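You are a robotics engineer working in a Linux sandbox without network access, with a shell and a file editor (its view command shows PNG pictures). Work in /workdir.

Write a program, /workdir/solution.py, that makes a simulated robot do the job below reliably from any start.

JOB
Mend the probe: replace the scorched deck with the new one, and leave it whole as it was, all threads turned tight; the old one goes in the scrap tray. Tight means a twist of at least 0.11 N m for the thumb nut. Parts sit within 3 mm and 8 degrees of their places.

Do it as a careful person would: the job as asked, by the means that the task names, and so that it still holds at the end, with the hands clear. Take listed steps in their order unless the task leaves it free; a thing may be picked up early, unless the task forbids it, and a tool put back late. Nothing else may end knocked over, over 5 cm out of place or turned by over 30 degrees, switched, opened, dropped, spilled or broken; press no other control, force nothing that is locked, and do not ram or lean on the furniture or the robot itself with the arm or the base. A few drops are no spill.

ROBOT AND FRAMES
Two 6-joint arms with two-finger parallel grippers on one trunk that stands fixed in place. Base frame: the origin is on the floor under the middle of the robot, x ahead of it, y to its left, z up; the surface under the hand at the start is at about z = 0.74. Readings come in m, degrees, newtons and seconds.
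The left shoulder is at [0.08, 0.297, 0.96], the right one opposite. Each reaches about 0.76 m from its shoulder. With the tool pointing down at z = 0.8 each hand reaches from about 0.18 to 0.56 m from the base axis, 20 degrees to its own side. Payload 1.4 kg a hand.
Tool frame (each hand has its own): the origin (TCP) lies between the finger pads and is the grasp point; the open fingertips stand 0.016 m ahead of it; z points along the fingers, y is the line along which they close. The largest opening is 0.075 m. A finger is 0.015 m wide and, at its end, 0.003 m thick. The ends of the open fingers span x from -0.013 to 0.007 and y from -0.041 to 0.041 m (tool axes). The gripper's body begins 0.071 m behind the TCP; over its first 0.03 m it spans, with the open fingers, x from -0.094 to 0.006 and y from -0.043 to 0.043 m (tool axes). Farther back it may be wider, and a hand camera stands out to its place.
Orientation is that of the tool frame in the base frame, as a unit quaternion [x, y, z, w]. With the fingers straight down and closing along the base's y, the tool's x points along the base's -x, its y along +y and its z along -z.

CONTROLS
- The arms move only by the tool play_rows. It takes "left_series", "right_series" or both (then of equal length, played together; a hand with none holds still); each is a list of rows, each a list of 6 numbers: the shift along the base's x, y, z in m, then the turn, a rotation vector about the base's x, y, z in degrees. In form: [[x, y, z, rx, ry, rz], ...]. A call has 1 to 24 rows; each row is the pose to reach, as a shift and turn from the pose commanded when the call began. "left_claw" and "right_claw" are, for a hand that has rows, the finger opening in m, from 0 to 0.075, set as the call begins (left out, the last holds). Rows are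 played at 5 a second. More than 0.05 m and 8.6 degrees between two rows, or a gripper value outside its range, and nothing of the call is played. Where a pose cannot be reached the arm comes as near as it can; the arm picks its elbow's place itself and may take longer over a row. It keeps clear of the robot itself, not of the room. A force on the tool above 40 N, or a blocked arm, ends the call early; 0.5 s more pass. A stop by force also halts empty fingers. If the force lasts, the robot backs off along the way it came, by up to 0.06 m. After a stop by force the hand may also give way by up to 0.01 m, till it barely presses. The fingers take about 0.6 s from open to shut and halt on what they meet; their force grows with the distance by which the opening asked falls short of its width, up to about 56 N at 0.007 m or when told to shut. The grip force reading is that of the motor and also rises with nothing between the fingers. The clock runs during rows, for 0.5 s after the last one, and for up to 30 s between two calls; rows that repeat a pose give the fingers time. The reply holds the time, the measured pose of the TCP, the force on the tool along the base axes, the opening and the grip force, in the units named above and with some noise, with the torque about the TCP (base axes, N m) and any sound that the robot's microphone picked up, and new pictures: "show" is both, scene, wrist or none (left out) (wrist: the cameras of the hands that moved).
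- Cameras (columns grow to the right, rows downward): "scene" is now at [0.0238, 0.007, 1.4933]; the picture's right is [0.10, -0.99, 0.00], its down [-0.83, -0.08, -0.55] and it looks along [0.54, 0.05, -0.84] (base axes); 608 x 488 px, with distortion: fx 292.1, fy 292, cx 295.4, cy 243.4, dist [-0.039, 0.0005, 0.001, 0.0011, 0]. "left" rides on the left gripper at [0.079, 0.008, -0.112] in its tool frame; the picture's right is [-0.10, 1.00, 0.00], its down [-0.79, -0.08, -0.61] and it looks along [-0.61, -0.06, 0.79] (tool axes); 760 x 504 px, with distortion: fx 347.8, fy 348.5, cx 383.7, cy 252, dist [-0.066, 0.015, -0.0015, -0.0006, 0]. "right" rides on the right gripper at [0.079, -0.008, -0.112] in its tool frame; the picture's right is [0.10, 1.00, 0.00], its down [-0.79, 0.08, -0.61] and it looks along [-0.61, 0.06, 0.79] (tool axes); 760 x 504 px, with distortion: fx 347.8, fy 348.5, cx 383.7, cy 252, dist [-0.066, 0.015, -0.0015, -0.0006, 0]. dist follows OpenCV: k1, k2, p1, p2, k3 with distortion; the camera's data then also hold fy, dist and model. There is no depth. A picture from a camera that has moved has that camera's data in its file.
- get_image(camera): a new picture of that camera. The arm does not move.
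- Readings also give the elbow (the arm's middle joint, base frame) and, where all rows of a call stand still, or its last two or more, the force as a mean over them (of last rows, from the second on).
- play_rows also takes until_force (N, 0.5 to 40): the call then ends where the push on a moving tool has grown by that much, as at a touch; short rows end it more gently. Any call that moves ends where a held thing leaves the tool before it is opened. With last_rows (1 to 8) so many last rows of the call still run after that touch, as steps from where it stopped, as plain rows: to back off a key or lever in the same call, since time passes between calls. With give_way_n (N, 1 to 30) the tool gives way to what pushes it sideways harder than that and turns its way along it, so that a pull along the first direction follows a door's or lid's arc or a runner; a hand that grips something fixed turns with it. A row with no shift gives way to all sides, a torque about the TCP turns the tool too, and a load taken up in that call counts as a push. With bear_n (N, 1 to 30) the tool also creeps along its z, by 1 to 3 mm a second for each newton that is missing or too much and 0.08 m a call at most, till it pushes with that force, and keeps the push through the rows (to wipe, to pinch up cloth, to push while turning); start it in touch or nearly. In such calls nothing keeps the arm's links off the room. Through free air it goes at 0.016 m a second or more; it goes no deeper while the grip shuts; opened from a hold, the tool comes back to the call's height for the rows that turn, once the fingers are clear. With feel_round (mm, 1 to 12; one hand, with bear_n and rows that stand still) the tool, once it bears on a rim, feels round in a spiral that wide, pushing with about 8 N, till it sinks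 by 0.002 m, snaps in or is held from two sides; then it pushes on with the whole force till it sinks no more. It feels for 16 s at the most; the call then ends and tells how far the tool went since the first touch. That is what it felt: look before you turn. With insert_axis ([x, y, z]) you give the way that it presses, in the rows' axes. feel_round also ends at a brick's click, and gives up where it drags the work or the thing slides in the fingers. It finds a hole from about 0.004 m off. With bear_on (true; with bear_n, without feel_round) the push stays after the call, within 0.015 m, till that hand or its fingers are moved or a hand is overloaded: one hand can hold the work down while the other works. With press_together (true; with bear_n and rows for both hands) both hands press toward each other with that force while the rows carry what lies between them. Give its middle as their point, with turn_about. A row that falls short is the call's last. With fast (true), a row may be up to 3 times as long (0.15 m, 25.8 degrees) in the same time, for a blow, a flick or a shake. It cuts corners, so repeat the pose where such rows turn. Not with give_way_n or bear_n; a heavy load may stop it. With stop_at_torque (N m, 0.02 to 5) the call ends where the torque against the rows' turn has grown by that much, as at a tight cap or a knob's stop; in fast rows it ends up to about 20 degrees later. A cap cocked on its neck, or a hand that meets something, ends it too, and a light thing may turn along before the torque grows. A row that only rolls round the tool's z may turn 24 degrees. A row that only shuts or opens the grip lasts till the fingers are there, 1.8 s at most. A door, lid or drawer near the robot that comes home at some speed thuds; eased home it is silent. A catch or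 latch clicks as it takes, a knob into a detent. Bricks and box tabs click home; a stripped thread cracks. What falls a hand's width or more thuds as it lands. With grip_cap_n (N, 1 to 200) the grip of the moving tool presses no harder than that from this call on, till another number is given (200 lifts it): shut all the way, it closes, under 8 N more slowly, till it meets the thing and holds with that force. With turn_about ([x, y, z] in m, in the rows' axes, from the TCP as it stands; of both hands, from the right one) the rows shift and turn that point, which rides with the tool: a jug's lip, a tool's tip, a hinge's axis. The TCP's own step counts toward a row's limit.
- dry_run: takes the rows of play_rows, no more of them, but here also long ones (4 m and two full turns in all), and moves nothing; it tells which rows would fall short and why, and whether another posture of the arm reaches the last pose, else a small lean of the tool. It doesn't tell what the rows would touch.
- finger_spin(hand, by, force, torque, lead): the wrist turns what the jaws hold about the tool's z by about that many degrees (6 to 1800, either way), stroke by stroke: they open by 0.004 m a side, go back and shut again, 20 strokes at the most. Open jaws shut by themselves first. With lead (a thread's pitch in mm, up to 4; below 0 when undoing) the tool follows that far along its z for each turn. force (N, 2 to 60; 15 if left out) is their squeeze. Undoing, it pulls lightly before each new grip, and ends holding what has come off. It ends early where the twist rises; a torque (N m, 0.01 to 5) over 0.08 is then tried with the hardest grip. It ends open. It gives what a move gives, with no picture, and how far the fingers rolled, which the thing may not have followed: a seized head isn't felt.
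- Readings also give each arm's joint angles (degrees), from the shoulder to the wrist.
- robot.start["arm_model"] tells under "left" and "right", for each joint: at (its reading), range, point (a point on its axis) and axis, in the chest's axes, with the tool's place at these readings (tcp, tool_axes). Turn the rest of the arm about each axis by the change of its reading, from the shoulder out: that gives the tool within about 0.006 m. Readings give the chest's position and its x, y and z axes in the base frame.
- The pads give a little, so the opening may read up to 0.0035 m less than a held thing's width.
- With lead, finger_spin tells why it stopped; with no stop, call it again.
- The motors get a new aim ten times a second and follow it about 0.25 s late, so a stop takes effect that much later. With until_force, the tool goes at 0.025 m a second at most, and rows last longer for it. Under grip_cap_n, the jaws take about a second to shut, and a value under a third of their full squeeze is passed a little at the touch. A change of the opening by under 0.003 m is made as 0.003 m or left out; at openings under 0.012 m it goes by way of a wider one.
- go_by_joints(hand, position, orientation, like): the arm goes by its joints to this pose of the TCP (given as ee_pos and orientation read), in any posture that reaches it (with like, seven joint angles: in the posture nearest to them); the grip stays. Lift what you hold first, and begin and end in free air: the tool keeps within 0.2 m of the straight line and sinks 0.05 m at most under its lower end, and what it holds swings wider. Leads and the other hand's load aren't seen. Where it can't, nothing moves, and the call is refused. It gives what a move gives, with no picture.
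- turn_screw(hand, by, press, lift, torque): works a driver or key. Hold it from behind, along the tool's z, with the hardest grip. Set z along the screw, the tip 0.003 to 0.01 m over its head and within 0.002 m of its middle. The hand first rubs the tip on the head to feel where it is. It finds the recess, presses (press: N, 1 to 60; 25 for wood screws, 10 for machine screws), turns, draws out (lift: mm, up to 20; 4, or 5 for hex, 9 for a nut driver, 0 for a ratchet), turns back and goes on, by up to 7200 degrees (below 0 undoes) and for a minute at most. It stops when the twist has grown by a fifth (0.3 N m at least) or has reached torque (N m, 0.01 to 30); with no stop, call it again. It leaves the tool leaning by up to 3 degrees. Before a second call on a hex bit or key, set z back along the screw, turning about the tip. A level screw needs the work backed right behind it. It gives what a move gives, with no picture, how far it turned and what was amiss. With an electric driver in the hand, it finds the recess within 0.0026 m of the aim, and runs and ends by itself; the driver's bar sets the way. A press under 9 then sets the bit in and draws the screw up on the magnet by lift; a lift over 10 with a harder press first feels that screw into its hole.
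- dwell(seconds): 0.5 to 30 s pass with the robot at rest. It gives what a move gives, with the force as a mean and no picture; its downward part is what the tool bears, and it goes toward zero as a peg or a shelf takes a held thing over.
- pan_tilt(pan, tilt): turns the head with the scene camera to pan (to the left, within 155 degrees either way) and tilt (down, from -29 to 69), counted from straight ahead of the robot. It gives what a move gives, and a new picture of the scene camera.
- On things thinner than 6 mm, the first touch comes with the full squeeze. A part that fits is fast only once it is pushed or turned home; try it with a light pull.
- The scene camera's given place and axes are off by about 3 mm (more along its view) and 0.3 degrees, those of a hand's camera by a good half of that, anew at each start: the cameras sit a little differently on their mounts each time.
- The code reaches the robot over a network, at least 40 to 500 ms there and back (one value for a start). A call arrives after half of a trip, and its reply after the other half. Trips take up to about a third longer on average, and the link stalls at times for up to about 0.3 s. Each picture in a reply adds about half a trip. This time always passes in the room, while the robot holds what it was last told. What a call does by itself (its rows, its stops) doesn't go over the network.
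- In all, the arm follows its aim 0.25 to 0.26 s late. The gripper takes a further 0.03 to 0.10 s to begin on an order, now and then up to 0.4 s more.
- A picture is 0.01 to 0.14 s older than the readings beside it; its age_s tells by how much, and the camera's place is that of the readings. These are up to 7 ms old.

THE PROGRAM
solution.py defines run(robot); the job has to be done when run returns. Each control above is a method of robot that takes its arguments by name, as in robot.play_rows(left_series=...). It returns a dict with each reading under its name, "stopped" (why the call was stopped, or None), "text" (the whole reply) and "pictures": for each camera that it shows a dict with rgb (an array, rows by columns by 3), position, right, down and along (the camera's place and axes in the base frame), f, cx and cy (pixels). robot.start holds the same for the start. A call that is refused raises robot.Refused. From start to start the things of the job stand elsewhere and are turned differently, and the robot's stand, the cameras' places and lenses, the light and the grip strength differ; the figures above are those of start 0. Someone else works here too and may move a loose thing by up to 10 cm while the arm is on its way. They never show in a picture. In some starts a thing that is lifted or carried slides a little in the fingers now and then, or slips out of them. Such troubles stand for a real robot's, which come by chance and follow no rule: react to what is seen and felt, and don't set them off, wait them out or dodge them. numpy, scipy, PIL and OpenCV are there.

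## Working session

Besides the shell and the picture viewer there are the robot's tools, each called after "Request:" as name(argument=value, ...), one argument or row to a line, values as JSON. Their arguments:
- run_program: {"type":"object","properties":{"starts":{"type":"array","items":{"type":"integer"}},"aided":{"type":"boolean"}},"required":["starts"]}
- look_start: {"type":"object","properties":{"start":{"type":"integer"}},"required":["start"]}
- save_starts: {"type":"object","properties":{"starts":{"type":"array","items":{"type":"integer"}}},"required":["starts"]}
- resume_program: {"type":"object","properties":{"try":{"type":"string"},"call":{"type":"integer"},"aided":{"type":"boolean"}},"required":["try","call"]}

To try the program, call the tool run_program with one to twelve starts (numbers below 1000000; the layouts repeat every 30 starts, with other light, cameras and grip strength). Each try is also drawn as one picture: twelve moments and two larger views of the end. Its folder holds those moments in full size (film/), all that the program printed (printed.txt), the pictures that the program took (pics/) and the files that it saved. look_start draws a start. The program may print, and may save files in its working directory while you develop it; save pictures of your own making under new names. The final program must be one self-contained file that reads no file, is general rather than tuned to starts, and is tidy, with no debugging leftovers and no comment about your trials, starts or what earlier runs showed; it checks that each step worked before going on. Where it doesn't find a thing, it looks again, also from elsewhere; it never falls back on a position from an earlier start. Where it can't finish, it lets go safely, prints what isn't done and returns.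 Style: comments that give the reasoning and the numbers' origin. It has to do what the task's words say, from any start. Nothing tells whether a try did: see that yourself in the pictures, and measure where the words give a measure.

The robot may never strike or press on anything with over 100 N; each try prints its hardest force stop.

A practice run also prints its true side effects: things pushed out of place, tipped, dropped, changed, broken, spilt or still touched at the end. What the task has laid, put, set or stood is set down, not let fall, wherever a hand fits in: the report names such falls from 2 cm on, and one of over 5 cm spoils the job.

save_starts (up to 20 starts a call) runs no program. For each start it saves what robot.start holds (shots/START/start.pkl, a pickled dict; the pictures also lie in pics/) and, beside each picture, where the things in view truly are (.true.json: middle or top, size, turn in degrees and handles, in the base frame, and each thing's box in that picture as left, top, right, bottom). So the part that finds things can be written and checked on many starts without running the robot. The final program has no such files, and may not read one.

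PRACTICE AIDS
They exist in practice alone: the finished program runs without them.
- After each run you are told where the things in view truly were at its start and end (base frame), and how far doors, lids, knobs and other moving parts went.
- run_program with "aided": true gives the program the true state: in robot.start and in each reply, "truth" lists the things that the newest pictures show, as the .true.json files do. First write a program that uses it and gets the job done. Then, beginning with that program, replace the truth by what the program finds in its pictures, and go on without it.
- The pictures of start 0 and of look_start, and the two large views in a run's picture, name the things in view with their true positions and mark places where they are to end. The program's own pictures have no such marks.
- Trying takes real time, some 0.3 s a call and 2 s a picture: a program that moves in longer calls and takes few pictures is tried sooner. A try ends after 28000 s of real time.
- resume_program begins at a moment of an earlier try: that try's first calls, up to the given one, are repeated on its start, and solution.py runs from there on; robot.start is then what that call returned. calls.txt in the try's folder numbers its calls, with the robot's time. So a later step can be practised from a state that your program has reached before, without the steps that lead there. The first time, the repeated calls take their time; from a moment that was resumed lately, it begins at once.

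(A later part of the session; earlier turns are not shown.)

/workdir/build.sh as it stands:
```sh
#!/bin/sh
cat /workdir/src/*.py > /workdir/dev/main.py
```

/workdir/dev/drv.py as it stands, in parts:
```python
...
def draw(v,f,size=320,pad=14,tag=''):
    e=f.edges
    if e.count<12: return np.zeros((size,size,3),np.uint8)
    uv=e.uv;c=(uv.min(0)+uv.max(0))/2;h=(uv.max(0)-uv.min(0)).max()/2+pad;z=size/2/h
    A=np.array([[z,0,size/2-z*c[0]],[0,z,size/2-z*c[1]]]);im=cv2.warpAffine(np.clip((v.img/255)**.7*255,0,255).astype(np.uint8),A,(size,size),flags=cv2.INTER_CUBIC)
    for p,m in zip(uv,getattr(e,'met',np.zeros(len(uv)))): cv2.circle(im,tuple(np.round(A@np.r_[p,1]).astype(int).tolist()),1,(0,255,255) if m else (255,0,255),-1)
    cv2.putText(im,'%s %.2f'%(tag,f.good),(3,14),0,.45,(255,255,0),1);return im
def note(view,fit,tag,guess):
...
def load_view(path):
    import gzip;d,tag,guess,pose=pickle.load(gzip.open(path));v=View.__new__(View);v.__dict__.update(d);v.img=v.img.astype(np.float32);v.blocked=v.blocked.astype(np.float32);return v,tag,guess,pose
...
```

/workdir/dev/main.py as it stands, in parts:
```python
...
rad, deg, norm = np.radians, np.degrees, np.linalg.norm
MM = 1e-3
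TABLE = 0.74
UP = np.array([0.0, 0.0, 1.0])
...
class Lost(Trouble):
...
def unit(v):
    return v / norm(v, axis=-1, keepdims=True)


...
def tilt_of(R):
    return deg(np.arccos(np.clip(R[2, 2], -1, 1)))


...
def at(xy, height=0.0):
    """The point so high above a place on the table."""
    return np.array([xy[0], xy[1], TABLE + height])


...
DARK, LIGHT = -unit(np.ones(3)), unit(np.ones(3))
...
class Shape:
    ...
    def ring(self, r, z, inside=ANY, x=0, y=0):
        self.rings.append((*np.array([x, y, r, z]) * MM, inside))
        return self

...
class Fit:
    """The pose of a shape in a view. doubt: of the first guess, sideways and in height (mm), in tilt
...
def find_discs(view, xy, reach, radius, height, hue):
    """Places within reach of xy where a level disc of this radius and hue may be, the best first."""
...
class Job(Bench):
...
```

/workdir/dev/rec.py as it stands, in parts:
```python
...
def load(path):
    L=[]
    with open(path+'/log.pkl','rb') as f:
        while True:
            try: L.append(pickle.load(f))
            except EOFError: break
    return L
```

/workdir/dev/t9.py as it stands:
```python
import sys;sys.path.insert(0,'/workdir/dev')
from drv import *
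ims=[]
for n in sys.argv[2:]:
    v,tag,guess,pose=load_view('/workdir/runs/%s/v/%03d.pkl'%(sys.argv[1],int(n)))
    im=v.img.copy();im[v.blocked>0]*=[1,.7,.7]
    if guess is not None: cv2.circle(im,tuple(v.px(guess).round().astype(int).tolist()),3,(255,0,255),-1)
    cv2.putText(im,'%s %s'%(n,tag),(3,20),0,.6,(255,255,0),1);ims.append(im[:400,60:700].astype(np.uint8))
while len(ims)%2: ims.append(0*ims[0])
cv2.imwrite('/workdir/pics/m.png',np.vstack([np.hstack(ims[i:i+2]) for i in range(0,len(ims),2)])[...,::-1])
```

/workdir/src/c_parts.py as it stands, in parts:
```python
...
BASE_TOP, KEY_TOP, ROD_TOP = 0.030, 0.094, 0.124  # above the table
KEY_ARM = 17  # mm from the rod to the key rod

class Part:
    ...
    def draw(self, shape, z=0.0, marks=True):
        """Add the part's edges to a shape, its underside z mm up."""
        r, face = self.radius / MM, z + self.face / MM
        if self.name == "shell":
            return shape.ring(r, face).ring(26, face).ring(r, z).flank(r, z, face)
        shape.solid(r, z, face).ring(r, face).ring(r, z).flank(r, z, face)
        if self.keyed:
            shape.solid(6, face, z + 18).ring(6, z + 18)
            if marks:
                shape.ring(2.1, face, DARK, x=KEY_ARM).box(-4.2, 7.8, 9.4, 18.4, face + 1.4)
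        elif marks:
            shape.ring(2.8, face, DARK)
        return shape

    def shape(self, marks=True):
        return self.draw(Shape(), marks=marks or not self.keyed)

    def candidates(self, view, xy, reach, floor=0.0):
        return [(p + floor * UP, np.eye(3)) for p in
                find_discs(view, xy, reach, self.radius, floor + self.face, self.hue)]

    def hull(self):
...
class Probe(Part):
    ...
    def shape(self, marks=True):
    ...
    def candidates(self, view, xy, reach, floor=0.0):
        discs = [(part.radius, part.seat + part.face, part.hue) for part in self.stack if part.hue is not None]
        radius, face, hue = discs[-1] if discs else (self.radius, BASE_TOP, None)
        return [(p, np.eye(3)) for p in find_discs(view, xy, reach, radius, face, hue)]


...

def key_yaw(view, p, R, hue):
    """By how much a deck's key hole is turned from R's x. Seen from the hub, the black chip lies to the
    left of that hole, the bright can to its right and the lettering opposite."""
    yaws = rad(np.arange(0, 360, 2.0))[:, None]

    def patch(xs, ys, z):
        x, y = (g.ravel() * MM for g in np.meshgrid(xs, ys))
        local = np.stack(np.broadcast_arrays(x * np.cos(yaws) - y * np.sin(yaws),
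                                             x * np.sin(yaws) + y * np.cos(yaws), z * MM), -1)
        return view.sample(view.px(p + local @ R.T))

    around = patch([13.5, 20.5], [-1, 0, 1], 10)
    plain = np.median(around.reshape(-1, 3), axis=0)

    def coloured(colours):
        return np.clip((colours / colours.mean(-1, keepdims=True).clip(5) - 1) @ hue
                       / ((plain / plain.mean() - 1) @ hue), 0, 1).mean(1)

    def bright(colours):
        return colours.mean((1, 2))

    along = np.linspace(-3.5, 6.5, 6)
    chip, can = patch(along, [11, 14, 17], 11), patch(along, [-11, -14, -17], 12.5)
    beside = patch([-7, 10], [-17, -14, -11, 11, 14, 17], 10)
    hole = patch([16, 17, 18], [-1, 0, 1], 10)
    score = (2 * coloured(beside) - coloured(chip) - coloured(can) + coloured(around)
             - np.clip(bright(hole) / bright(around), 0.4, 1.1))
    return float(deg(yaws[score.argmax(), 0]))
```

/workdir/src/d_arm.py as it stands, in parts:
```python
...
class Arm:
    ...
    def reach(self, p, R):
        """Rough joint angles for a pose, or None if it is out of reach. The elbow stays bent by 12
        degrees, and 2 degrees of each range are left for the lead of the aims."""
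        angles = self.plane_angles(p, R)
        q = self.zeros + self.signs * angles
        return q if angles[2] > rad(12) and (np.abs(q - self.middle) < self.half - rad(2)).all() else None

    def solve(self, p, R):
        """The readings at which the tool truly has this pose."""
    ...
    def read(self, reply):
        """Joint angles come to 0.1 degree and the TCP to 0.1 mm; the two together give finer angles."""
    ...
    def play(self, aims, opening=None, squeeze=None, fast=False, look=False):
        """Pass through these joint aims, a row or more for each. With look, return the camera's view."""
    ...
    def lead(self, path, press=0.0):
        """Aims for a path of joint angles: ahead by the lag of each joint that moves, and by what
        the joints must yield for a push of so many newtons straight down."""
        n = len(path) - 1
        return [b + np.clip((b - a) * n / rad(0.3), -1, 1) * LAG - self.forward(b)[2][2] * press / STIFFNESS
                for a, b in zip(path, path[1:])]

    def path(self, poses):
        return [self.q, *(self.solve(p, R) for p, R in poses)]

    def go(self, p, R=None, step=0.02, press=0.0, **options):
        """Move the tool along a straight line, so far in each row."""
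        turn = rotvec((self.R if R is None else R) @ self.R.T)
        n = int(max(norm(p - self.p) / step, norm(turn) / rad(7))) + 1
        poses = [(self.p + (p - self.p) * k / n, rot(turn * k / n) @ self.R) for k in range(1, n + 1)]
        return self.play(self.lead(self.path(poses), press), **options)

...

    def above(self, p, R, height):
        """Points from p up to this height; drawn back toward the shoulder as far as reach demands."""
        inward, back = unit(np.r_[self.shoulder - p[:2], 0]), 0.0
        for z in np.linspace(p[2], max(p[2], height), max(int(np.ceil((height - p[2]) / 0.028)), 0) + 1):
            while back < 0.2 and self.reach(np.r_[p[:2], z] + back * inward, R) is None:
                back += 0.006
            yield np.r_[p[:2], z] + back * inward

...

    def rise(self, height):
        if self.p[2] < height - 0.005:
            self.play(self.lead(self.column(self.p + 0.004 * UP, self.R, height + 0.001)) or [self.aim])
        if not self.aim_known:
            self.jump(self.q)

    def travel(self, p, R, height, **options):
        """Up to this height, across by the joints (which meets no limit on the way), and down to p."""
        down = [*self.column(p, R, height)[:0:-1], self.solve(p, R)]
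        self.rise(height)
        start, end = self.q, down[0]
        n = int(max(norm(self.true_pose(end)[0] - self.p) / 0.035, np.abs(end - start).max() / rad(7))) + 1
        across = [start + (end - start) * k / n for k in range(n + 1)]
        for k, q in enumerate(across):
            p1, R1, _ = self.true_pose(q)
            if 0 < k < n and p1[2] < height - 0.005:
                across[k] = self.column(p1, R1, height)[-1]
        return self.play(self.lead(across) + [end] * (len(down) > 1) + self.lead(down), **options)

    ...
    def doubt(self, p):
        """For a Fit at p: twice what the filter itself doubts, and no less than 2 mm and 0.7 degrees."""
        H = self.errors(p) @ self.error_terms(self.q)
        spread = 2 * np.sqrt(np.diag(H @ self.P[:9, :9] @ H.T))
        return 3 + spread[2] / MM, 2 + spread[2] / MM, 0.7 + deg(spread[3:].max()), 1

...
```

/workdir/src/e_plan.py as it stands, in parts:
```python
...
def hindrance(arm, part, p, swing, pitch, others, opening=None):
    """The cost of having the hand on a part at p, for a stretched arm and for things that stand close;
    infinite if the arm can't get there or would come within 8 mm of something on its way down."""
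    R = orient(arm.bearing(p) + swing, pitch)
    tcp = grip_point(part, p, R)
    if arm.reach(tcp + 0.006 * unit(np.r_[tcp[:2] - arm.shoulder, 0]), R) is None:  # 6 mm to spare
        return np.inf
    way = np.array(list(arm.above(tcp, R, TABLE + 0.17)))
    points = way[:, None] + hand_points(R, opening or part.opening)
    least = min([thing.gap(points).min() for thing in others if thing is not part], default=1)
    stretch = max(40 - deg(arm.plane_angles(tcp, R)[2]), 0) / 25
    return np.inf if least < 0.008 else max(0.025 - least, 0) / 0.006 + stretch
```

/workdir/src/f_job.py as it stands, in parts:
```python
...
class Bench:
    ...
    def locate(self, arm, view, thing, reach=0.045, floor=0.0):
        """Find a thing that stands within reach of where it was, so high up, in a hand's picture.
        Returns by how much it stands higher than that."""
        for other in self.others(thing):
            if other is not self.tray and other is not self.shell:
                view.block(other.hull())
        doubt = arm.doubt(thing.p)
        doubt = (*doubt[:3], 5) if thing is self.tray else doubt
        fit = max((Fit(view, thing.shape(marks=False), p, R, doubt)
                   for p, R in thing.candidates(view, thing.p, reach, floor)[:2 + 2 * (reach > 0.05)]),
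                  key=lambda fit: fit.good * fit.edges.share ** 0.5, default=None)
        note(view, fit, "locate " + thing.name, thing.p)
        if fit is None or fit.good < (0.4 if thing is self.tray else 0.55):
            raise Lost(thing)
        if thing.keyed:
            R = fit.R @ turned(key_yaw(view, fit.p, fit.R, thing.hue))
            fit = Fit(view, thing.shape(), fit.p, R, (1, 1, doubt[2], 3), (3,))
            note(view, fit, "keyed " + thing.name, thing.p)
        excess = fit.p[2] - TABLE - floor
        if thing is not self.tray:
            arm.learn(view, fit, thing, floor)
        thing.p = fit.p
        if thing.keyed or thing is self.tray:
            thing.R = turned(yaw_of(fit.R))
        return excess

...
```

View /workdir/pics/m.png

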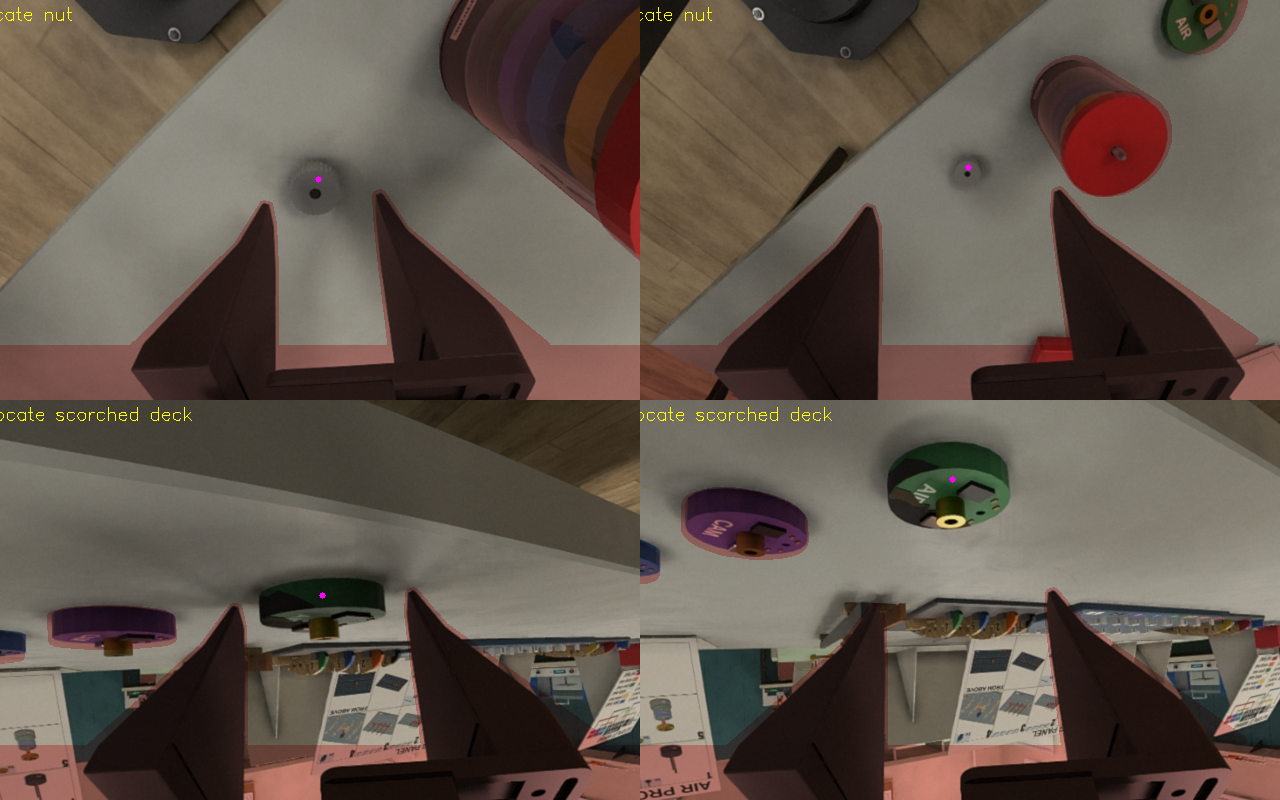

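```bash
cd /workdir && python3 - <<'E'
p='/workdir/src/d_arm.py';s=open(p).read()
a=s.index('    def above(self');b=s.index('    def rise(self')
s=s[:a]+'''    def toward(self, p, R):
        """p, drawn back toward the shoulder as far as reach demands."""
        inward = unit(np.r_[self.shoulder - p[:2], 0])
        points = (p + back * inward for back in np.arange(0, 0.2, 0.004))
        return next((point for point in points if self.reach(point, R) is not None), p)

    def above(self, p, R, height):
        """The way from p up to this height."""
        levels = np.linspace(p[2], max(p[2], height), max(int(np.ceil((height - p[2]) / 0.028)), 0) + 1)
        return [self.toward(np.r_[p[:2], z], R) for z in levels]

    def column(self, p, R, height):
        return [self.solve(point, R) for point in self.above(p, R, height)]

'''+s[b:]
s=s.replace("down = [*self.column(p, R, height)[:0:-1], self.solve(p, R)]","down = self.column(p, R, height)[::-1]")
s=s.replace('''        return self.play(self.lead(self.path(poses), press), **options)''','''        return self.play(self.lead(self.path((self.toward(p, R), R) for p, R in poses)), **options)''')
s=s.replace("def go(self, p, R=None, step=0.02, press=0.0, **options):","def go(self, p, R=None, step=0.02, **options):")
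open(p,'w').write(s)
p='/workdir/src/e_plan.py';s=open(p).read()
s=s.replace("np.array(list(arm.above(tcp, R, TABLE + 0.17)))","np.array(arm.above(tcp, R, TABLE + 0.17))")
open(p,'w').write(s)

p='/workdir/src/c_parts.py';s=open(p).read()
s=s.replace('''        elif marks:
            shape.ring(2.8, face, DARK)
''','''        elif marks:  # the nut is as grey as the table, so its dark hole counts five times
            for _ in range(5 if self.name == "nut" else 1):
                shape.ring(HOLE, face, DARK)
''')
s=s.replace('''        return [(p + floor * UP, np.eye(3)) for p in
                find_discs(view, xy, reach, self.radius, floor + self.face, self.hue)]
''','''        radius = HOLE * MM if self.name == "nut" else self.radius
        return [(p + floor * UP, np.eye(3)) for p in find_discs(view, xy, reach, radius, floor + self.face, self.hue)]
''')
s=s.replace("KEY_ARM = 17  # mm from the rod to the key rod","KEY_ARM, HOLE = 17, 2.8  # mm: from the rod to the key rod; the radius of the holes for the rod")
open(p,'w').write(s)

p='/workdir/src/f_job.py';s=open(p).read()
a=s.index('        doubt = arm.doubt(thing.p)');b=s.index('        note(view, fit, "locate')
s=s[:a]+'''        fit = find_thing(view, thing, reach, floor, arm.doubt(thing.p))
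'''+s[b:]
s=s.replace("        if fit is None or fit.good < (0.4 if thing is self.tray else 0.55):\n            raise Lost(thing)","        if fit.good < (0.4 if thing is self.tray else 0.55):\n            raise Lost(thing)")
s=s.replace("(1, 1, doubt[2], 3), (3,))","(1, 1, arm.doubt(thing.p)[1], 3), (3,))")
open(p,'w').write(s)
p='/workdir/src/c_parts.py';s=open(p).read()
s=s.replace('''def key_yaw(''','''def find_thing(view, thing, reach, floor, doubt):
    """The best fit near where the thing was. A camera that looks nearly level judges distance poorly
    at first, so unless the fit is good it is tried again more widely."""
    shape, (height, tilt) = thing.shape(marks=False), doubt
    starts = [(at(thing.p, floor), thing.R), *thing.candidates(view, thing.p, reach, floor)[:2 + 2 * (reach > 0.05)]]
    fits = []
    for side, spans in ((1 + height, (10, 4)), (8, (24, 8))):
        fits += [Fit(view, shape, p, R, (side, height, tilt, 5), spans) for p, R in starts]
        best = max(fits, key=lambda fit: fit.good * fit.edges.share ** 0.5)
        if best.good > 0.8:
            break
    return best


def key_yaw(''')
open(p,'w').write(s)
p='/workdir/src/d_arm.py';s=open(p).read()
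s=s.replace('''        """For a Fit at p: twice what the filter itself doubts, and no less than 2 mm and 0.7 degrees."""''','''        """Of height (mm) and tilt (degrees) seen at p: twice what the filter doubts, and a little more."""''')
s=s.replace("return 3 + spread[2] / MM, 2 + spread[2] / MM, 0.7 + deg(spread[3:].max()), 1","return 2 + spread[2] / MM, 0.7 + deg(spread[3:].max())")
open(p,'w').write(s)
E
./build.sh; cat > dev/t10.py <<'E'
import sys;sys.path.insert(0,'/workdir/dev')
from drv import *
class F: start=pickle.load(open('/workdir/shots/2/start.pkl','rb'))
J=Job(F);P={p.name:p for p in [J.old,J.new,*J.decks,J.shell,J.lid,J.nut,J.probe,J.tray]};ims=[]
for n in sys.argv[2:]:
    v,tag,guess,pose=load_view('/workdir/runs/%s/v/%03d.pkl'%(sys.argv[1],int(n)))
    t=P[tag.split(' ',1)[1]]
    for off in (0,.015):
        t.p=guess+[off,0,0];t0=time.time();f=find_thing(v,t,.045,0,(2.5,1));print(n,tag,(f.p-guess)*1e3,f.good,tilt_of(f.R),time.time()-t0)
    ims.append(draw(v,f))
cv2.imwrite('/workdir/pics/m.png',np.hstack(ims)[...,::-1])
E
python3 dev/t10.py 021_start2 59 60 157 160 163 166 173
```

```text
59 locate nut [-0.25 -1.65 -0.72] 0.7484276729559748 0.2189276197452943 0.15686249732971191
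59 locate nut [-0.19 -1.7  -0.85] 0.7484276729559748 0.2762061171102175 0.15089941024780273
60 locate nut [ 0.12 -1.89 -2.04] 0.7477477477477478 0.0624005762968476 0.127669095993042
60 locate nut [ 0.66 -2.28 -2.55] 0.7747747747747747 0.10398694541614864 0.13071441650390625
157 locate scorched deck [ 0.08 -0.2  -0.27] 0.8834586466165414 0.4491821850035396 0.09319353103637695
157 locate scorched deck [ 0.12 -0.18 -0.28] 0.8909774436090225 0.4541612407483909 0.17845726013183594
160 locate scorched deck [ 1.28 -1.18  0.06] 0.9512195121951219 0.36504072262542403 0.07372093200683594
160 locate scorched deck [ 1.31 -1.16  0.05] 0.9512195121951219 0.3713357273267598 0.14332032203674316
163 locate scorched deck [ 1.37 -0.98  0.16] 0.9510204081632653 0.4126693336521336 0.07465910911560059
163 locate scorched deck [ 1.39 -0.96  0.14] 0.9510204081632653 0.41845960098918955 0.14438390731811523
166 locate scorched deck [0.97 0.17 0.4 ] 0.967479674796748 0.42926423588628276 0.07664680480957031
166 locate scorched deck [1.   0.19 0.38] 0.967479674796748 0.43570235944078656 0.15330862998962402
173 locate scorched deck [-0.1   0.17  0.36] 0.8955223880597015 0.41001044080457083 0.0930032730102539
173 locate scorched deck [-0.06  0.21  0.34] 0.8917910447761194 0.4290631284412347 0.16279172897338867
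```

Request:
run_program(
  starts=[13,2],
  aided=true,
)

```text
start 13: the program ran to its end; ended at 500 s after 220 calls; force stops 0; side effects: none; picture: runs/022_start13/film.png
truly, at the start (base frame, m): probe base middle [0.487, 0.176, 0.802], turned -64.0 degrees; new deck middle [0.422, -0.019, 0.749], turned -158.0 degrees; camera deck middle [0.487, 0.176, 0.797], turned -64.0 degrees; compass deck middle [0.487, 0.176, 0.815], turned -64.0 degrees; radio deck middle [0.487, 0.176, 0.833], turned -64.0 degrees; probe shell middle [0.487, 0.176, 0.806], turned -64.0 degrees; probe lid middle [0.487, 0.176, 0.847], turned -64.0 degrees; thumb nut middle [0.487, 0.176, 0.859], turned -64.0 degrees; scorched deck middle [0.487, 0.176, 0.779], turned -64.0 degrees; scrap tray top [0.55, -0.14, 0.744], turned -90.0 degrees; main spar middle [0.54, 0.347, 0.759], turned 0.0 degrees; rear spar middle [0.54, 0.383, 0.758], turned 0.0 degrees; servo rib middle [0.468, 0.444, 0.761], turned -90.0 degrees; spar rest middle [0.54, 0.365, 0.747], turned 0.0 degrees; wing rib middle [0.467, 0.497, 0.76], turned -90.0 degrees; scrap tray middle [0.55, -0.14, 0.752], turned -90.0 degrees
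truly, at the end (base frame, m): probe base middle [0.357, 0.198, 0.802], turned -64.0 degrees; new deck middle [0.34, 0.331, 0.749], turned -45.0 degrees; camera deck middle [0.319, 0.406, 0.749], turned -22.0 degrees; compass deck middle [0.512, 0.255, 0.749], turned -51.0 degrees; radio deck middle [0.348, 0.037, 0.749], turned -88.0 degrees; probe shell middle [0.439, 0.125, 0.776], turned -71.0 degrees; probe lid middle [0.255, 0.143, 0.745], turned -84.0 degrees; thumb nut middle [0.317, 0.096, 0.747], turned -18.0 degrees; scorched deck middle [0.55, -0.14, 0.753], turned -160.0 degrees; scrap tray top [0.55, -0.14, 0.744], turned -90.0 degrees; servo rib middle [0.468, 0.444, 0.761], turned -90.0 degrees; wing rib middle [0.467, 0.497, 0.76], turned -90.0 degrees; wing rib middle [0.472, 0.534, 0.762], turned -90.0 degrees; rib holder middle [0.472, 0.505, 0.748], turned -90.0 degrees; wing rib middle [0.464, 0.571, 0.759], turned -90.0 degrees; rear spar middle [0.54, 0.383, 0.758], turned 0.0 degrees
/workdir/dev/main.py:592: RuntimeWarning: invalid value encountered in arccos
  bend = np.arccos(min((x * x + z * z - upper ** 2 - fore ** 2) / (2 * upper * fore), 1))
Trouble: something lies where the new deck was to go
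Trouble: something lies where the new deck was to go
Trouble: something lies where the new deck was to go
Trouble: something lies where the new deck was to go
Trouble: something lies where the new deck was to go
Not done 14 put on the new deck something lies where the new deck was to go

start 2: the program ran to its end; ended at 939 s after 427 calls; force stops 0; side effects: none; picture: runs/022_start2/film.png
truly, at the start (base frame, m): probe base middle [0.448, 0.146, 0.802], turned -61.0 degrees; new deck middle [0.73, 0.268, 0.749], turned -3.0 degrees; camera deck middle [0.448, 0.146, 0.797], turned -61.0 degrees; compass deck middle [0.448, 0.146, 0.815], turned -61.0 degrees; radio deck middle [0.448, 0.146, 0.833], turned -61.0 degrees; probe shell middle [0.448, 0.146, 0.806], turned -61.0 degrees; probe lid middle [0.448, 0.146, 0.847], turned -61.0 degrees; thumb nut middle [0.448, 0.146, 0.859], turned -61.0 degrees; scorched deck middle [0.448, 0.146, 0.779], turned -61.0 degrees; scrap tray top [0.697, 0.062, 0.744], turned 48.0 degrees
truly, at the end (base frame, m): probe base middle [0.459, 0.15, 0.802], turned 153.0 degrees; new deck middle [0.459, 0.15, 0.779], turned 153.0 degrees; camera deck middle [0.459, 0.151, 0.797], turned 152.0 degrees; compass deck middle [0.459, 0.151, 0.815], turned 152.0 degrees; probe shell middle [0.458, 0.151, 0.806], turned 152.0 degrees; probe lid middle [0.459, 0.15, 0.847], turned 152.0 degrees; thumb nut middle [0.459, 0.15, 0.859], turned 139.0 degrees; scorched deck middle [0.684, 0.042, 0.753], turned -85.0 degrees; scrap tray top [0.697, 0.062, 0.744], turned 48.0 degrees
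Trouble: the new deck is not where it was
Trouble: the other hand does not see the probe
Trouble: the other hand does not see the probe
Done t 931.7 wall 1254
```

```bash
cd /workdir; sed -n '/STEP 14/,$p' runs/022_start13/log.txt | cut -c1-170 | head -50; grep -E "STEP|TROUBLE|!!|SURPR" runs/022_start2/log.txt | cut -c1-150
```

```text
[185 410] STEP 14 put on the new deck wall 508
[185 410] PICK new deck left 0 0 [299.75 305.19 740.27] cost 0.0
[188 419]     #166 locate new deck [357.7 286.4 739. ] d [ 58.  -18.8  -1.3] tilt 0.1 yaw -0 good 0.96 share 1.00 | true err [ 2.  2. -1.] yaw 160 tilt 0
[188 419]     #167 keyed new deck [357.8 286.4 738.9] d [ 58.1 -18.8  -1.4] tilt 0.2 yaw -68 good 0.93 share 1.00 | true err [ 2.  2. -1.] yaw 92 tilt 0
[188 419] PICK new deck left -95 37 [357.85 286.37 738.93] cost 3.0
[190 426]     #168 locate new deck [355.2 284.5 739.7] d [-2.6 -1.9  0.8] tilt 0.1 yaw -0 good 0.96 share 1.00 | true err [-1.  0. -0.] yaw 160 tilt 0
[190 426]     #169 keyed new deck [355.2 284.5 739.8] d [-2.6 -1.9  0.8] tilt 0.0 yaw -72 good 0.94 share 1.00 | true err [-1.  0. -0.] yaw 88 tilt 0
[191 428]     #170 locate new deck [355.4 283.  739.8] d [-0.3 -1.4  0.1] tilt 0.2 yaw -72 good 0.86 share 1.00 | true err [-1. -1. -0.] yaw 88 tilt 0
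[191 428]     #171 keyed new deck [355.5 283.  739.8] d [-0.3 -1.4  0.1] tilt 0.1 yaw -73 good 0.87 share 1.00 | true err [-1. -1. -0.] yaw 87 tilt 0
[193 430]     #172 locate new deck [356.  283.7 739.7] d [ 0.2  0.7 -0.1] tilt 0.1 yaw -0 good 0.61 share 0.87 | true err [ 0. -0. -0.] yaw 160 tilt 0
[193 430]     #173 keyed new deck [356.  283.7 739.7] d [ 0.2  0.6 -0. ] tilt 0.1 yaw -70 good 0.59 share 0.89 | true err [-0. -0. -0.] yaw 90 tilt 0
[194 433]    shut new deck [ 0.97 -0.05  0.21] 0.0486
[194 433]     #174 held new deck [355.4 284.2 740.3] d [-0.9  0.5  0.1] tilt 0.4 yaw -71 good 0.57 share 0.78 | true err [0. 0. 0.] yaw 89 tilt 0
[194 433] PARK new deck left 0 [305. 305. 740.] cost 0.9
[196 440]     #175 held new deck [302.  303.4 815.2] d [ 0.2 -0.  -0.1] tilt 0.7 yaw 26 good 0.84 share 0.78 | true err [1. 1. 1.] yaw 87 tilt 1
[197 443]    down [-3.55 -0.07 73.86] [-0.8  0.   1.7]
[197 443] TROUBLE something lies where the new deck was to go
[199 446] PARK new deck left 20 [305. 305. 740.] cost 0.9
[200 450]     #176 held new deck [300.2 305.5 838.2] d [ 0.1  0.  -0. ] tilt 0.7 yaw 46 good 0.84 share 0.78 | true err [1. 4. 1.] yaw 87 tilt 1
[201 454]    down [-4.49  0.63 73.66] [-0.1  0.2  1.7]
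[201 454] TROUBLE something lies where the new deck was to go
[203 458] PARK new deck left 20 [305. 305. 740.] cost 0.9
[204 461]     #177 held new deck [300.7 305.7 837.8] d [ 0.2  0.  -0. ] tilt 0.7 yaw 45 good 0.85 share 0.78 | true err [1. 3. 1.] yaw 86 tilt 1
[205 465]    down [-4.31  1.37 74.06] [-0.5 -0.9  1.3]
[205 465] TROUBLE something lies where the new deck was to go
[207 469] PARK new deck left 20 [305. 305. 740.] cost 0.9
[208 472]     #178 held new deck [301.3 306.2 836.1] d [ 0.1  0.  -0. ] tilt 0.9 yaw 45 good 0.86 share 0.78 | true err [0. 3. 1.] yaw 86 tilt 1
[209 476]    down [-4.33  1.07 74.05] [0.2 0.3 1. ]
[209 476] TROUBLE something lies where the new deck was to go
[211 480] PARK new deck left 20 [305. 305. 740.] cost 0.9
[212 482]     #179 held new deck [302.2 305.7 838.2] d [ 0.  0. -0.] tilt 0.6 yaw 44 good 0.83 share 0.78 | true err [1. 3. 1.] yaw 84 tilt 1
[213 487]    down [-4.32  0.87 73.48] [-0.2 -0.3  1.4]
[213 487] TROUBLE something lies where the new deck was to go
[215 491]    !! ['heard: thud', 'stopped in row 5 (left hand): the held thing left the tool; the commanded pose is now the measured one'] stopped in row 5 (left hand): th
[220 499]     #180 locate new deck [341.3 334.3 744.6] d [  95.5 -123.3    4.6] tilt 0.4 yaw -0 good 0.85 share 1.00 | true err [1. 3. 5.] yaw 45 tilt 180
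[220 499]     #181 keyed new deck [341.3 334.4 744.8] d [  95.4 -123.3    4.8] tilt 0.7 yaw -136 good 0.78 share 1.00 | true err [1. 3. 5.] yaw -91 tilt 180
[0 0] STEP 0 find the probe, the new deck and the tray wall 0
[5 9] STEP 1 choose a place to work wall 7
[5 9] STEP 2 bring the probe near wall 8
[15 29] STEP 3 measure the arm's errors wall 41
[20 45] STEP 4 look over the table wall 54
[23 54] STEP 5 lay the new deck ready wall 60
[37 86] STEP 6 take off the nut wall 93
[78 214] STEP 7 take off the lid wall 306
[91 238] STEP 8 take off the shell wall 334
[106 268] STEP 9 take off the radio deck wall 369
[120 295] STEP 10 take off the compass deck wall 401
[134 323] STEP 11 take off the camera deck wall 436
[149 353] STEP 12 take off the scorched deck wall 470
[159 374] STEP 13 put the scorched deck in the tray wall 492
[176 415] STEP 14 put on the new deck wall 537
[178 422] TROUBLE the new deck is not where it was
[202 466] STEP 15 put on the camera deck wall 589
[222 503] STEP 16 put on the compass deck wall 626
[244 540] STEP 17 put on the radio deck wall 666
[261 570] STEP 18 put on the shell wall 700
[292 623] STEP 19 put on the lid wall 757
[308 651] STEP 20 put on the nut wall 789
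[322 676] STEP 21 tighten the nut wall 819
[359 789] TROUBLE the other hand does not see the probe
[383 844] TROUBLE the other hand does not see the probe
[412 905] STEP 22 put the probe back wall 1216
```

```bash
cd /workdir && sed -n '/STEP 21/,$p' runs/022_start2/log.txt | grep -v -E "#[0-9]+ (nut|lid) " | cut -c1-175 | head -130
```

```text
[322 676] STEP 21 tighten the nut wall 819
[324 681]    RISE 6.60
[328 692]    RISE 5.36
[330 700]    RISE 5.00
[332 708]    RISE 4.15
[334 716]    RISE 3.73
[336 723]    RISE 3.19
[338 731]    RISE 2.66
[340 738]    RISE 2.23
[342 746]    RISE 1.64
[344 753]    RISE 1.14
[346 761]    RISE 0.72
[348 764]    RISE 1.04
[350 771]    RISE 1.01
[352 774]    RISE 0.64
[353 776]    shut probe [0.43 2.18 0.96] 0.0224
[353 776]     #285 held probe [365.9 211.9 739.5] d [-0.   0.  -0.7] tilt 0.1 yaw -0 good 0.87 share 0.89 | true err [-1. -4. -1.] yaw 61 tilt 0
[354 779]     #286 held probe [360.7 213.2 836. ] d [ 0.3  0.4 -0.1] tilt 1.5 yaw -0 good 0.92 share 0.89 | true err [-3. -3.  1.] yaw 61 tilt 2
[355 781]     #287 base [367.2 233.1 851.1] d [ 6.5 19.9 15. ] tilt 3.3 yaw -0 good 0.46 share 1.00 | true err [ 3. 17. 16.] yaw 61 tilt 1
[356 784]     #288 base [369.4 233.3 850.6] d [ 2.1  0.3 -0.4] tilt 4.4 yaw -0 good 0.41 share 0.82 | true err [ 5. 17. 16.] yaw 61 tilt 1
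[359 789] TROUBLE the other hand does not see the probe
[361 795]    down [-2.33  0.55 -0.3 ] [0.6 0.3 8.5]
[363 798]     #289 locate probe [353.5 214.9 739.9] d [-1.9 -0.8  0.1] tilt 0.3 yaw -0 good 0.87 share 0.97 | true err [-3. -4. -0.] yaw 61 tilt 0
[366 806]    RISE 1.10
[371 818]    RISE 0.09
[373 821]    RISE 0.14
[375 828]    RISE 0.20
[377 831]    RISE 0.06
[378 834]    shut probe [-0.1   0.89  0.97] 0.0224
[378 834]     #300 held probe [354.6 217.4 739.4] d [-0.   0.  -0.4] tilt 0.3 yaw -0 good 0.85 share 0.89 | true err [-1. -4. -1.] yaw -153 tilt 0
[379 837]     #301 held probe [347.9 218.8 836.1] d [ 0.4  0.3 -0.1] tilt 0.9 yaw -0 good 0.90 share 0.89 | true err [-3. -3.  1.] yaw -153 tilt 1
[380 839]     #302 base [350.9 237.6 850.6] d [ 3.  18.8 14.5] tilt 4.8 yaw -0 good 0.40 share 1.00 | true err [-0. 16. 16.] yaw -153 tilt 1
[383 844] TROUBLE the other hand does not see the probe
[385 850]    down [-2.89  0.67 -0.25] [-1.4 -0.1  8.1]
[387 853]     #303 locate probe [338.9 222.8 739.6] d [-1.2 -0.2 -0.3] tilt 0.3 yaw 0 good 0.88 share 0.97 | true err [-2. -3. -0.] yaw -153 tilt 0
[390 861]    RISE 0.17
[392 864]    RISE 0.14
[394 871]    RISE 0.14
[396 874]    RISE 0.03
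[397 876]    shut probe [-0.43  0.1   1.2 ] 0.0224
[397 876]     #312 held probe [339.6 222.4 739.5] d [ 0.2  0.  -0.1] tilt 0.2 yaw -0 good 0.82 share 0.89 | true err [-1. -4. -0.] yaw -153 tilt 0
[398 880]     #313 held probe [335.3 224.1 837.9] d [ 0.4  0.3 -0.1] tilt 1.0 yaw -0 good 0.90 share 0.89 | true err [-3. -3.  1.] yaw -153 tilt 1
[399 882]     #314 base [335.8 235.2 848.3] d [ 0.5 11.1 10.4] tilt 9.1 yaw -1 good 0.45 share 1.00 | true err [-2.  8. 11.] yaw -154 tilt 1
[400 884]     #315 base [338.1 239.  849.3] d [2.3 3.8 1. ] tilt 3.1 yaw -1 good 0.66 share 0.73 | true err [ 0. 12. 12.] yaw -154 tilt 1
[401 886]     #316 base [339.1 236.3 852.4] d [ 1.1 -2.7  3.1] tilt 2.8 yaw -0 good 0.55 share 0.65 | true err [ 0.  9. 14.] yaw -153 tilt 1
[402 888]     #317 base [339.4 235.2 852.4] d [ 0.3 -1.1  0.1] tilt 3.2 yaw -0 good 0.60 share 0.53 | true err [ 0.  8. 14.] yaw -153 tilt 1
[403 890]    helper shut 0.0578
[404 892]    twist -24 0.225 [0.04 0.13 0.24] [-0.15 -0.19 -0.21] lag -2.30 [-0.03  0.29 -4.06] [(0.9, 153.0), (0.957, 160.0)]
[405 893]    twist -34 0.265 [0.09 0.14 0.27] [-0.18 -0.11 -0.26] lag -2.30 [ 0.42  0.51 -4.72] [(0.9, 153.0), (0.957, 160.0)]
[409 901]     #318 held probe [334.8 219.1 745.8] d [-2.6 -3.9  0. ] tilt 1.7 yaw -0 good 0.85 share 0.89 | true err [-2. -5.  1.] yaw -152 tilt 2
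[410 902]    down [-1.36 -0.36 -0.46] [0.5 1.5 7.9]
[412 905]     #319 locate probe [335.8 222.3 740. ] d [-0.9  0.1  0.4] tilt 0.4 yaw -0 good 0.86 share 0.98 | true err [-1. -4. -0.] yaw -152 tilt 0
[412 905] STEP 22 put the probe back wall 1216
[412 905] PICK probe left 0 0 [335.84 222.34 739.97] cost 0.0
[415 914]     #320 locate probe [334.8 221.7 739.3] d [-1.1 -0.7 -0.7] tilt 0.3 yaw 0 good 0.85 share 1.00 | true err [-2. -4. -1.] yaw -152 tilt 0
[416 916]     #321 locate probe [336.4 221.8 739.2] d [ 1.6  0.1 -0.1] tilt 0.2 yaw -0 good 0.88 share 0.94 | true err [-1. -4. -1.] yaw -152 tilt 0
[418 919]     #322 locate probe [336.4 222.4 739.1] d [ 0.1  0.6 -0.1] tilt 0.2 yaw 0 good 0.86 share 0.89 | true err [-1. -4. -1.] yaw -152 tilt 0
[419 921]    shut probe [0.49 1.75 0.49] 0.0224
[419 921]     #323 held probe [336.  221.6 739.8] d [-0.1 -0.8  0.4] tilt 0.5 yaw -0 good 0.83 share 0.89 | true err [-1. -4. -0.] yaw -152 tilt 1
[419 921] CARRY [455.84 145.49 740.  ] -15.343192927527603 [0.   0.   0.04]
[420 924]     #324 held probe [335.8 220.4 778. ] d [ 0.1 -0.1  0. ] tilt 0.5 yaw -1 good 0.88 share 0.89 | true err [-2. -3.  1.] yaw -153 tilt 1
[421 926]     #325 held probe [457.8 144.6 776. ] d [-0.1 -0.1 -0. ] tilt 0.5 yaw -0 good 0.92 share 0.89 | true err [-4. -4.  1.] yaw -153 tilt 1
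[422 929]    down [ 0.83 -0.4   0.7 ] [ 6.4 -2.   3.1]
[424 932]     #326 locate probe [456.2 144.4 740.3] d [-0.7 -0.7 -0.4] tilt 0.4 yaw -0 good 0.86 share 0.98 | true err [-3. -6.  0.] yaw -153 tilt 0
```

```bash
cd /workdir && tail -22 runs/016_start26/printed.txt | cut -c1-150; python3 - <<'E'
import pickle,numpy as np
def calls(run):
    out=[]
    with open('/workdir/runs/%s/calls.pkl'%run,'rb') as f:
        while True:
            try: out.append(pickle.load(f))
            except EOFError: return out
for c,n,kw,r in calls('022_start2'):
    T={t['name']:t for t in r.get('truth',[]) if 'centre' in t}
    if (37<c<48 or c>320) and 'thumb nut' in T and 'probe base' in T and kw.get('show'): print(c,T['probe base']['yaw'],T['thumb nut']['yaw'],(T['thumb nut']['yaw']-T['probe base']['yaw'])%360,T['thumb nut']['foot_top_z'],T['thumb nut']['tilt'],T.get('probe lid',{}).get('foot_top_z'),end=' | ')
E
python3 dev/t9.py 022_start2 287 288 302 314 315 317
```

```text
## state 26_near at call 387 t 566.1
turn -10 tool -9.1 [-49.0, 57.0] [-0.5  0.2  9.2] [-0.09  0.18  0.04] lag5 -1.13
turn -20 tool -19.3 [-49.0, 47.0] [-1.3 -0.4 12. ] [ 0.06 -0.05  0.09] lag5 -1.06
turn -30 tool -29.2 [-50.0, 37.0] [-2.8  1.4 10.7] [-0.13 -0.12  0.11] lag5 -1.04
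turn -40 tool -38.8 [-50.0, 28.0] [-0.2  0.6 11.4] [-0.01  0.09  0.18] lag5 -1.33
turn -50 tool -48.5 [-50.0, 18.0] [-1.4  0.6 11.4] [ 0.12 -0.01  0.12] lag5 -1.53
turn -60 tool -58.3 [-51.0, 8.0] [-1.2  0.8 11. ] [0.1  0.14 0.12] lag5 -1.71
turn -70 tool -68.4 [-54.0, -2.0] [-2.6  0.7 10.8] [-0.02 -0.09  0.14] lag5 -1.73
turn -80 tool -78.2 [-57.0, -12.0] [-1.1  0.  11.4] [0.12 0.11 0.11] lag5 -1.99
turn -90 tool -88.4 [-62.0, -21.0] [-2.4 -0.2 11.7] [ 0.18 -0.03  0.09] lag5 -1.81
turn -100 tool -98.5 [-68.0, -31.0] [-2.6  0.1 10.5] [ 0.08 -0.12  0.14] lag5 -1.72
turn -110 tool -108.7 [-75.0, -41.0] [-0.8  0.  12.5] [ 0.08 -0.14  0.07] lag5 -1.36
turn -120 tool -118.2 [-80.0, -51.0] [ 1.3 -1.2 12.9] [0.11 0.08 0.22] lag5 -1.88
turn -130 tool -128.4 [-88.0, -60.0] [-0.4 -0.3 10.8] [ 0.05 -0.05  0.15] lag5 -1.54
turn -140 tool -138.2 [-95.0, -70.0] [-0.3  0.9 10.4] [ 0.07 -0.01  0.16] lag5 -1.55
turn -150 tool -148.3 [-104.0, -80.0] [ 2.1  0.5 12. ] [0.08 0.09 0.11] lag5 -1.56
turn -160 tool -158.8 [-113.0, -90.0] [ 2.6  2.  12.5] [-0.06  0.03  0.14] lag5 -0.83
turn -170 tool -168.0 [-122.0, -99.0] [ 1.   0.1 12.3] [ 0.11 -0.07  0.13] lag5 -1.46
turn -180 tool -178.1 [-131.0, -108.0] [ 2.2  0.6 11.7] [ 0.05 -0.02  0.12] lag5 -1.33
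turn -190 tool 171.8 [-141.0, -118.0] [ 1.4  0.4 11.1] [ 0.04 -0.12  0.13] lag5 -1.38
turn -200 tool 161.7 [-150.0, -127.0] [ 1.8  1.1 10.3] [ 0.   -0.02  0.14] lag5 -1.37
## state 26_mid at call 408 t 593.0
40 -61.0 -61.0 0.0 [0.852, 0.866] 0 [0.842, 0.852] | 43 -61.0 153.0 214.0 [0.852, 0.866] 0 [0.842, 0.852] | 45 -61.0 10.0 71.0 [0.853, 0.867] 0 [0.842, 0.852] | 47 -61.0 -135.0 286.0 [0.853, 0.867] 0 [0.842, 0.852] | 322 -59.0 10.0 69.0 [0.857, 0.871] 0 [0.842, 0.852] | 324 -59.0 10.0 69.0 [0.857, 0.871] 0 [0.842, 0.852] | 328 -59.0 155.0 214.0 [0.856, 0.87] 0 [0.842, 0.852] | 330 -59.0 -61.0 358.0 [0.856, 0.87] 0 [0.842, 0.852] | 332 -59.0 84.0 143.0 [0.855, 0.869] 0 [0.842, 0.852] | 334 -59.0 -132.0 287.0 [0.855, 0.869] 0 [0.842, 0.852] | 336 -59.0 12.0 71.0 [0.854, 0.868] 0 [0.842, 0.852] | 338 -59.0 157.0 216.0 [0.854, 0.868] 0 [0.842, 0.852] | 340 -60.0 -59.0 1.0 [0.853, 0.867] 0 [0.842, 0.852] | 342 -60.0 86.0 146.0 [0.853, 0.867] 0 [0.842, 0.852] | 344 -60.0 -131.0 289.0 [0.852, 0.866] 0 [0.842, 0.852] | 346 -61.0 14.0 75.0 [0.852, 0.866] 0 [0.842, 0.852] | 348 -61.0 14.0 75.0 [0.852, 0.866] 0 [0.842, 0.852] | 350 -61.0 14.0 75.0 [0.852, 0.866] 0 [0.842, 0.852] | 352 -61.0 14.0 75.0 [0.852, 0.866] 0 [0.842, 0.852] | 353 -61.0 14.0 75.0 [0.852, 0.866] 0 [0.842, 0.852] | 354 -61.0 14.0 75.0 [0.947, 0.962] 2 [0.937, 0.949] | 355 -61.0 14.0 75.0 [0.948, 0.962] 1 [0.937, 0.949] | 356 -61.0 14.0 75.0 [0.948, 0.963] 1 [0.937, 0.949] | 363 -61.0 13.0 74.0 [0.852, 0.866] 0 [0.842, 0.852] | 366 -61.0 13.0 74.0 [0.852, 0.866] 0 [0.842, 0.852] | 371 153.0 160.0 7.0 [0.852, 0.866] 0 [0.842, 0.852] | 373 153.0 160.0 7.0 [0.852, 0.866] 0 [0.842, 0.852] | 375 153.0 160.0 7.0 [0.852, 0.866] 0 [0.842, 0.852] | 377 153.0 160.0 7.0 [0.852, 0.866] 0 [0.842, 0.852] | 378 153.0 160.0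 7.0 [0.852, 0.866] 0 [0.842, 0.852] | 379 153.0 160.0 7.0 [0.948, 0.962] 1 [0.937, 0.949] | 380 153.0 160.0 7.0 [0.948, 0.962] 1 [0.937, 0.949] | 387 153.0 160.0 7.0 [0.852, 0.866] 0 [0.842, 0.852] | 390 153.0 160.0 7.0 [0.852, 0.866] 0 [0.842, 0.852] | 392 153.0 160.0 7.0 [0.852, 0.866] 0 [0.842, 0.852] | 394 153.0 160.0 7.0 [0.852, 0.866] 0 [0.842, 0.852] | 396 153.0 160.0 7.0 [0.852, 0.866] 0 [0.842, 0.852] | 397 153.0 160.0 7.0 [0.852, 0.866] 0 [0.842, 0.852] | 398 153.0 160.0 7.0 [0.949, 0.964] 1 [0.939, 0.95] | 399 153.0 160.0 7.0 [0.949, 0.964] 1 [0.939, 0.951] | 400 153.0 160.0 7.0 [0.95, 0.964] 1 [0.939, 0.951] | 401 153.0 160.0 7.0 [0.95, 0.964] 1 [0.939, 0.951] | 402 153.0 160.0 7.0 [0.95, 0.965] 1 [0.94, 0.951] | 409 152.0 139.0 347.0 [0.858, 0.873] 2 [0.847, 0.859] | 412 152.0 139.0 347.0 [0.852, 0.866] 0 [0.842, 0.852] | 415 152.0 139.0 347.0 [0.852, 0.866] 0 [0.842, 0.852] | 416 152.0 139.0 347.0 [0.852, 0.866] 0 [0.842, 0.852] | 418 152.0 139.0 347.0 [0.852, 0.866] 0 [0.842, 0.852] | 419 152.0 139.0 347.0 [0.852, 0.866] 1 [0.842, 0.853] | 420 152.0 139.0 347.0 [0.889, 0.903] 1 [0.879, 0.889] | 421 153.0 139.0 346.0 [0.887, 0.901] 1 [0.877, 0.888] | 424 153.0 139.0 346.0 [0.852, 0.866] 0 [0.842, 0.852] | 
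```

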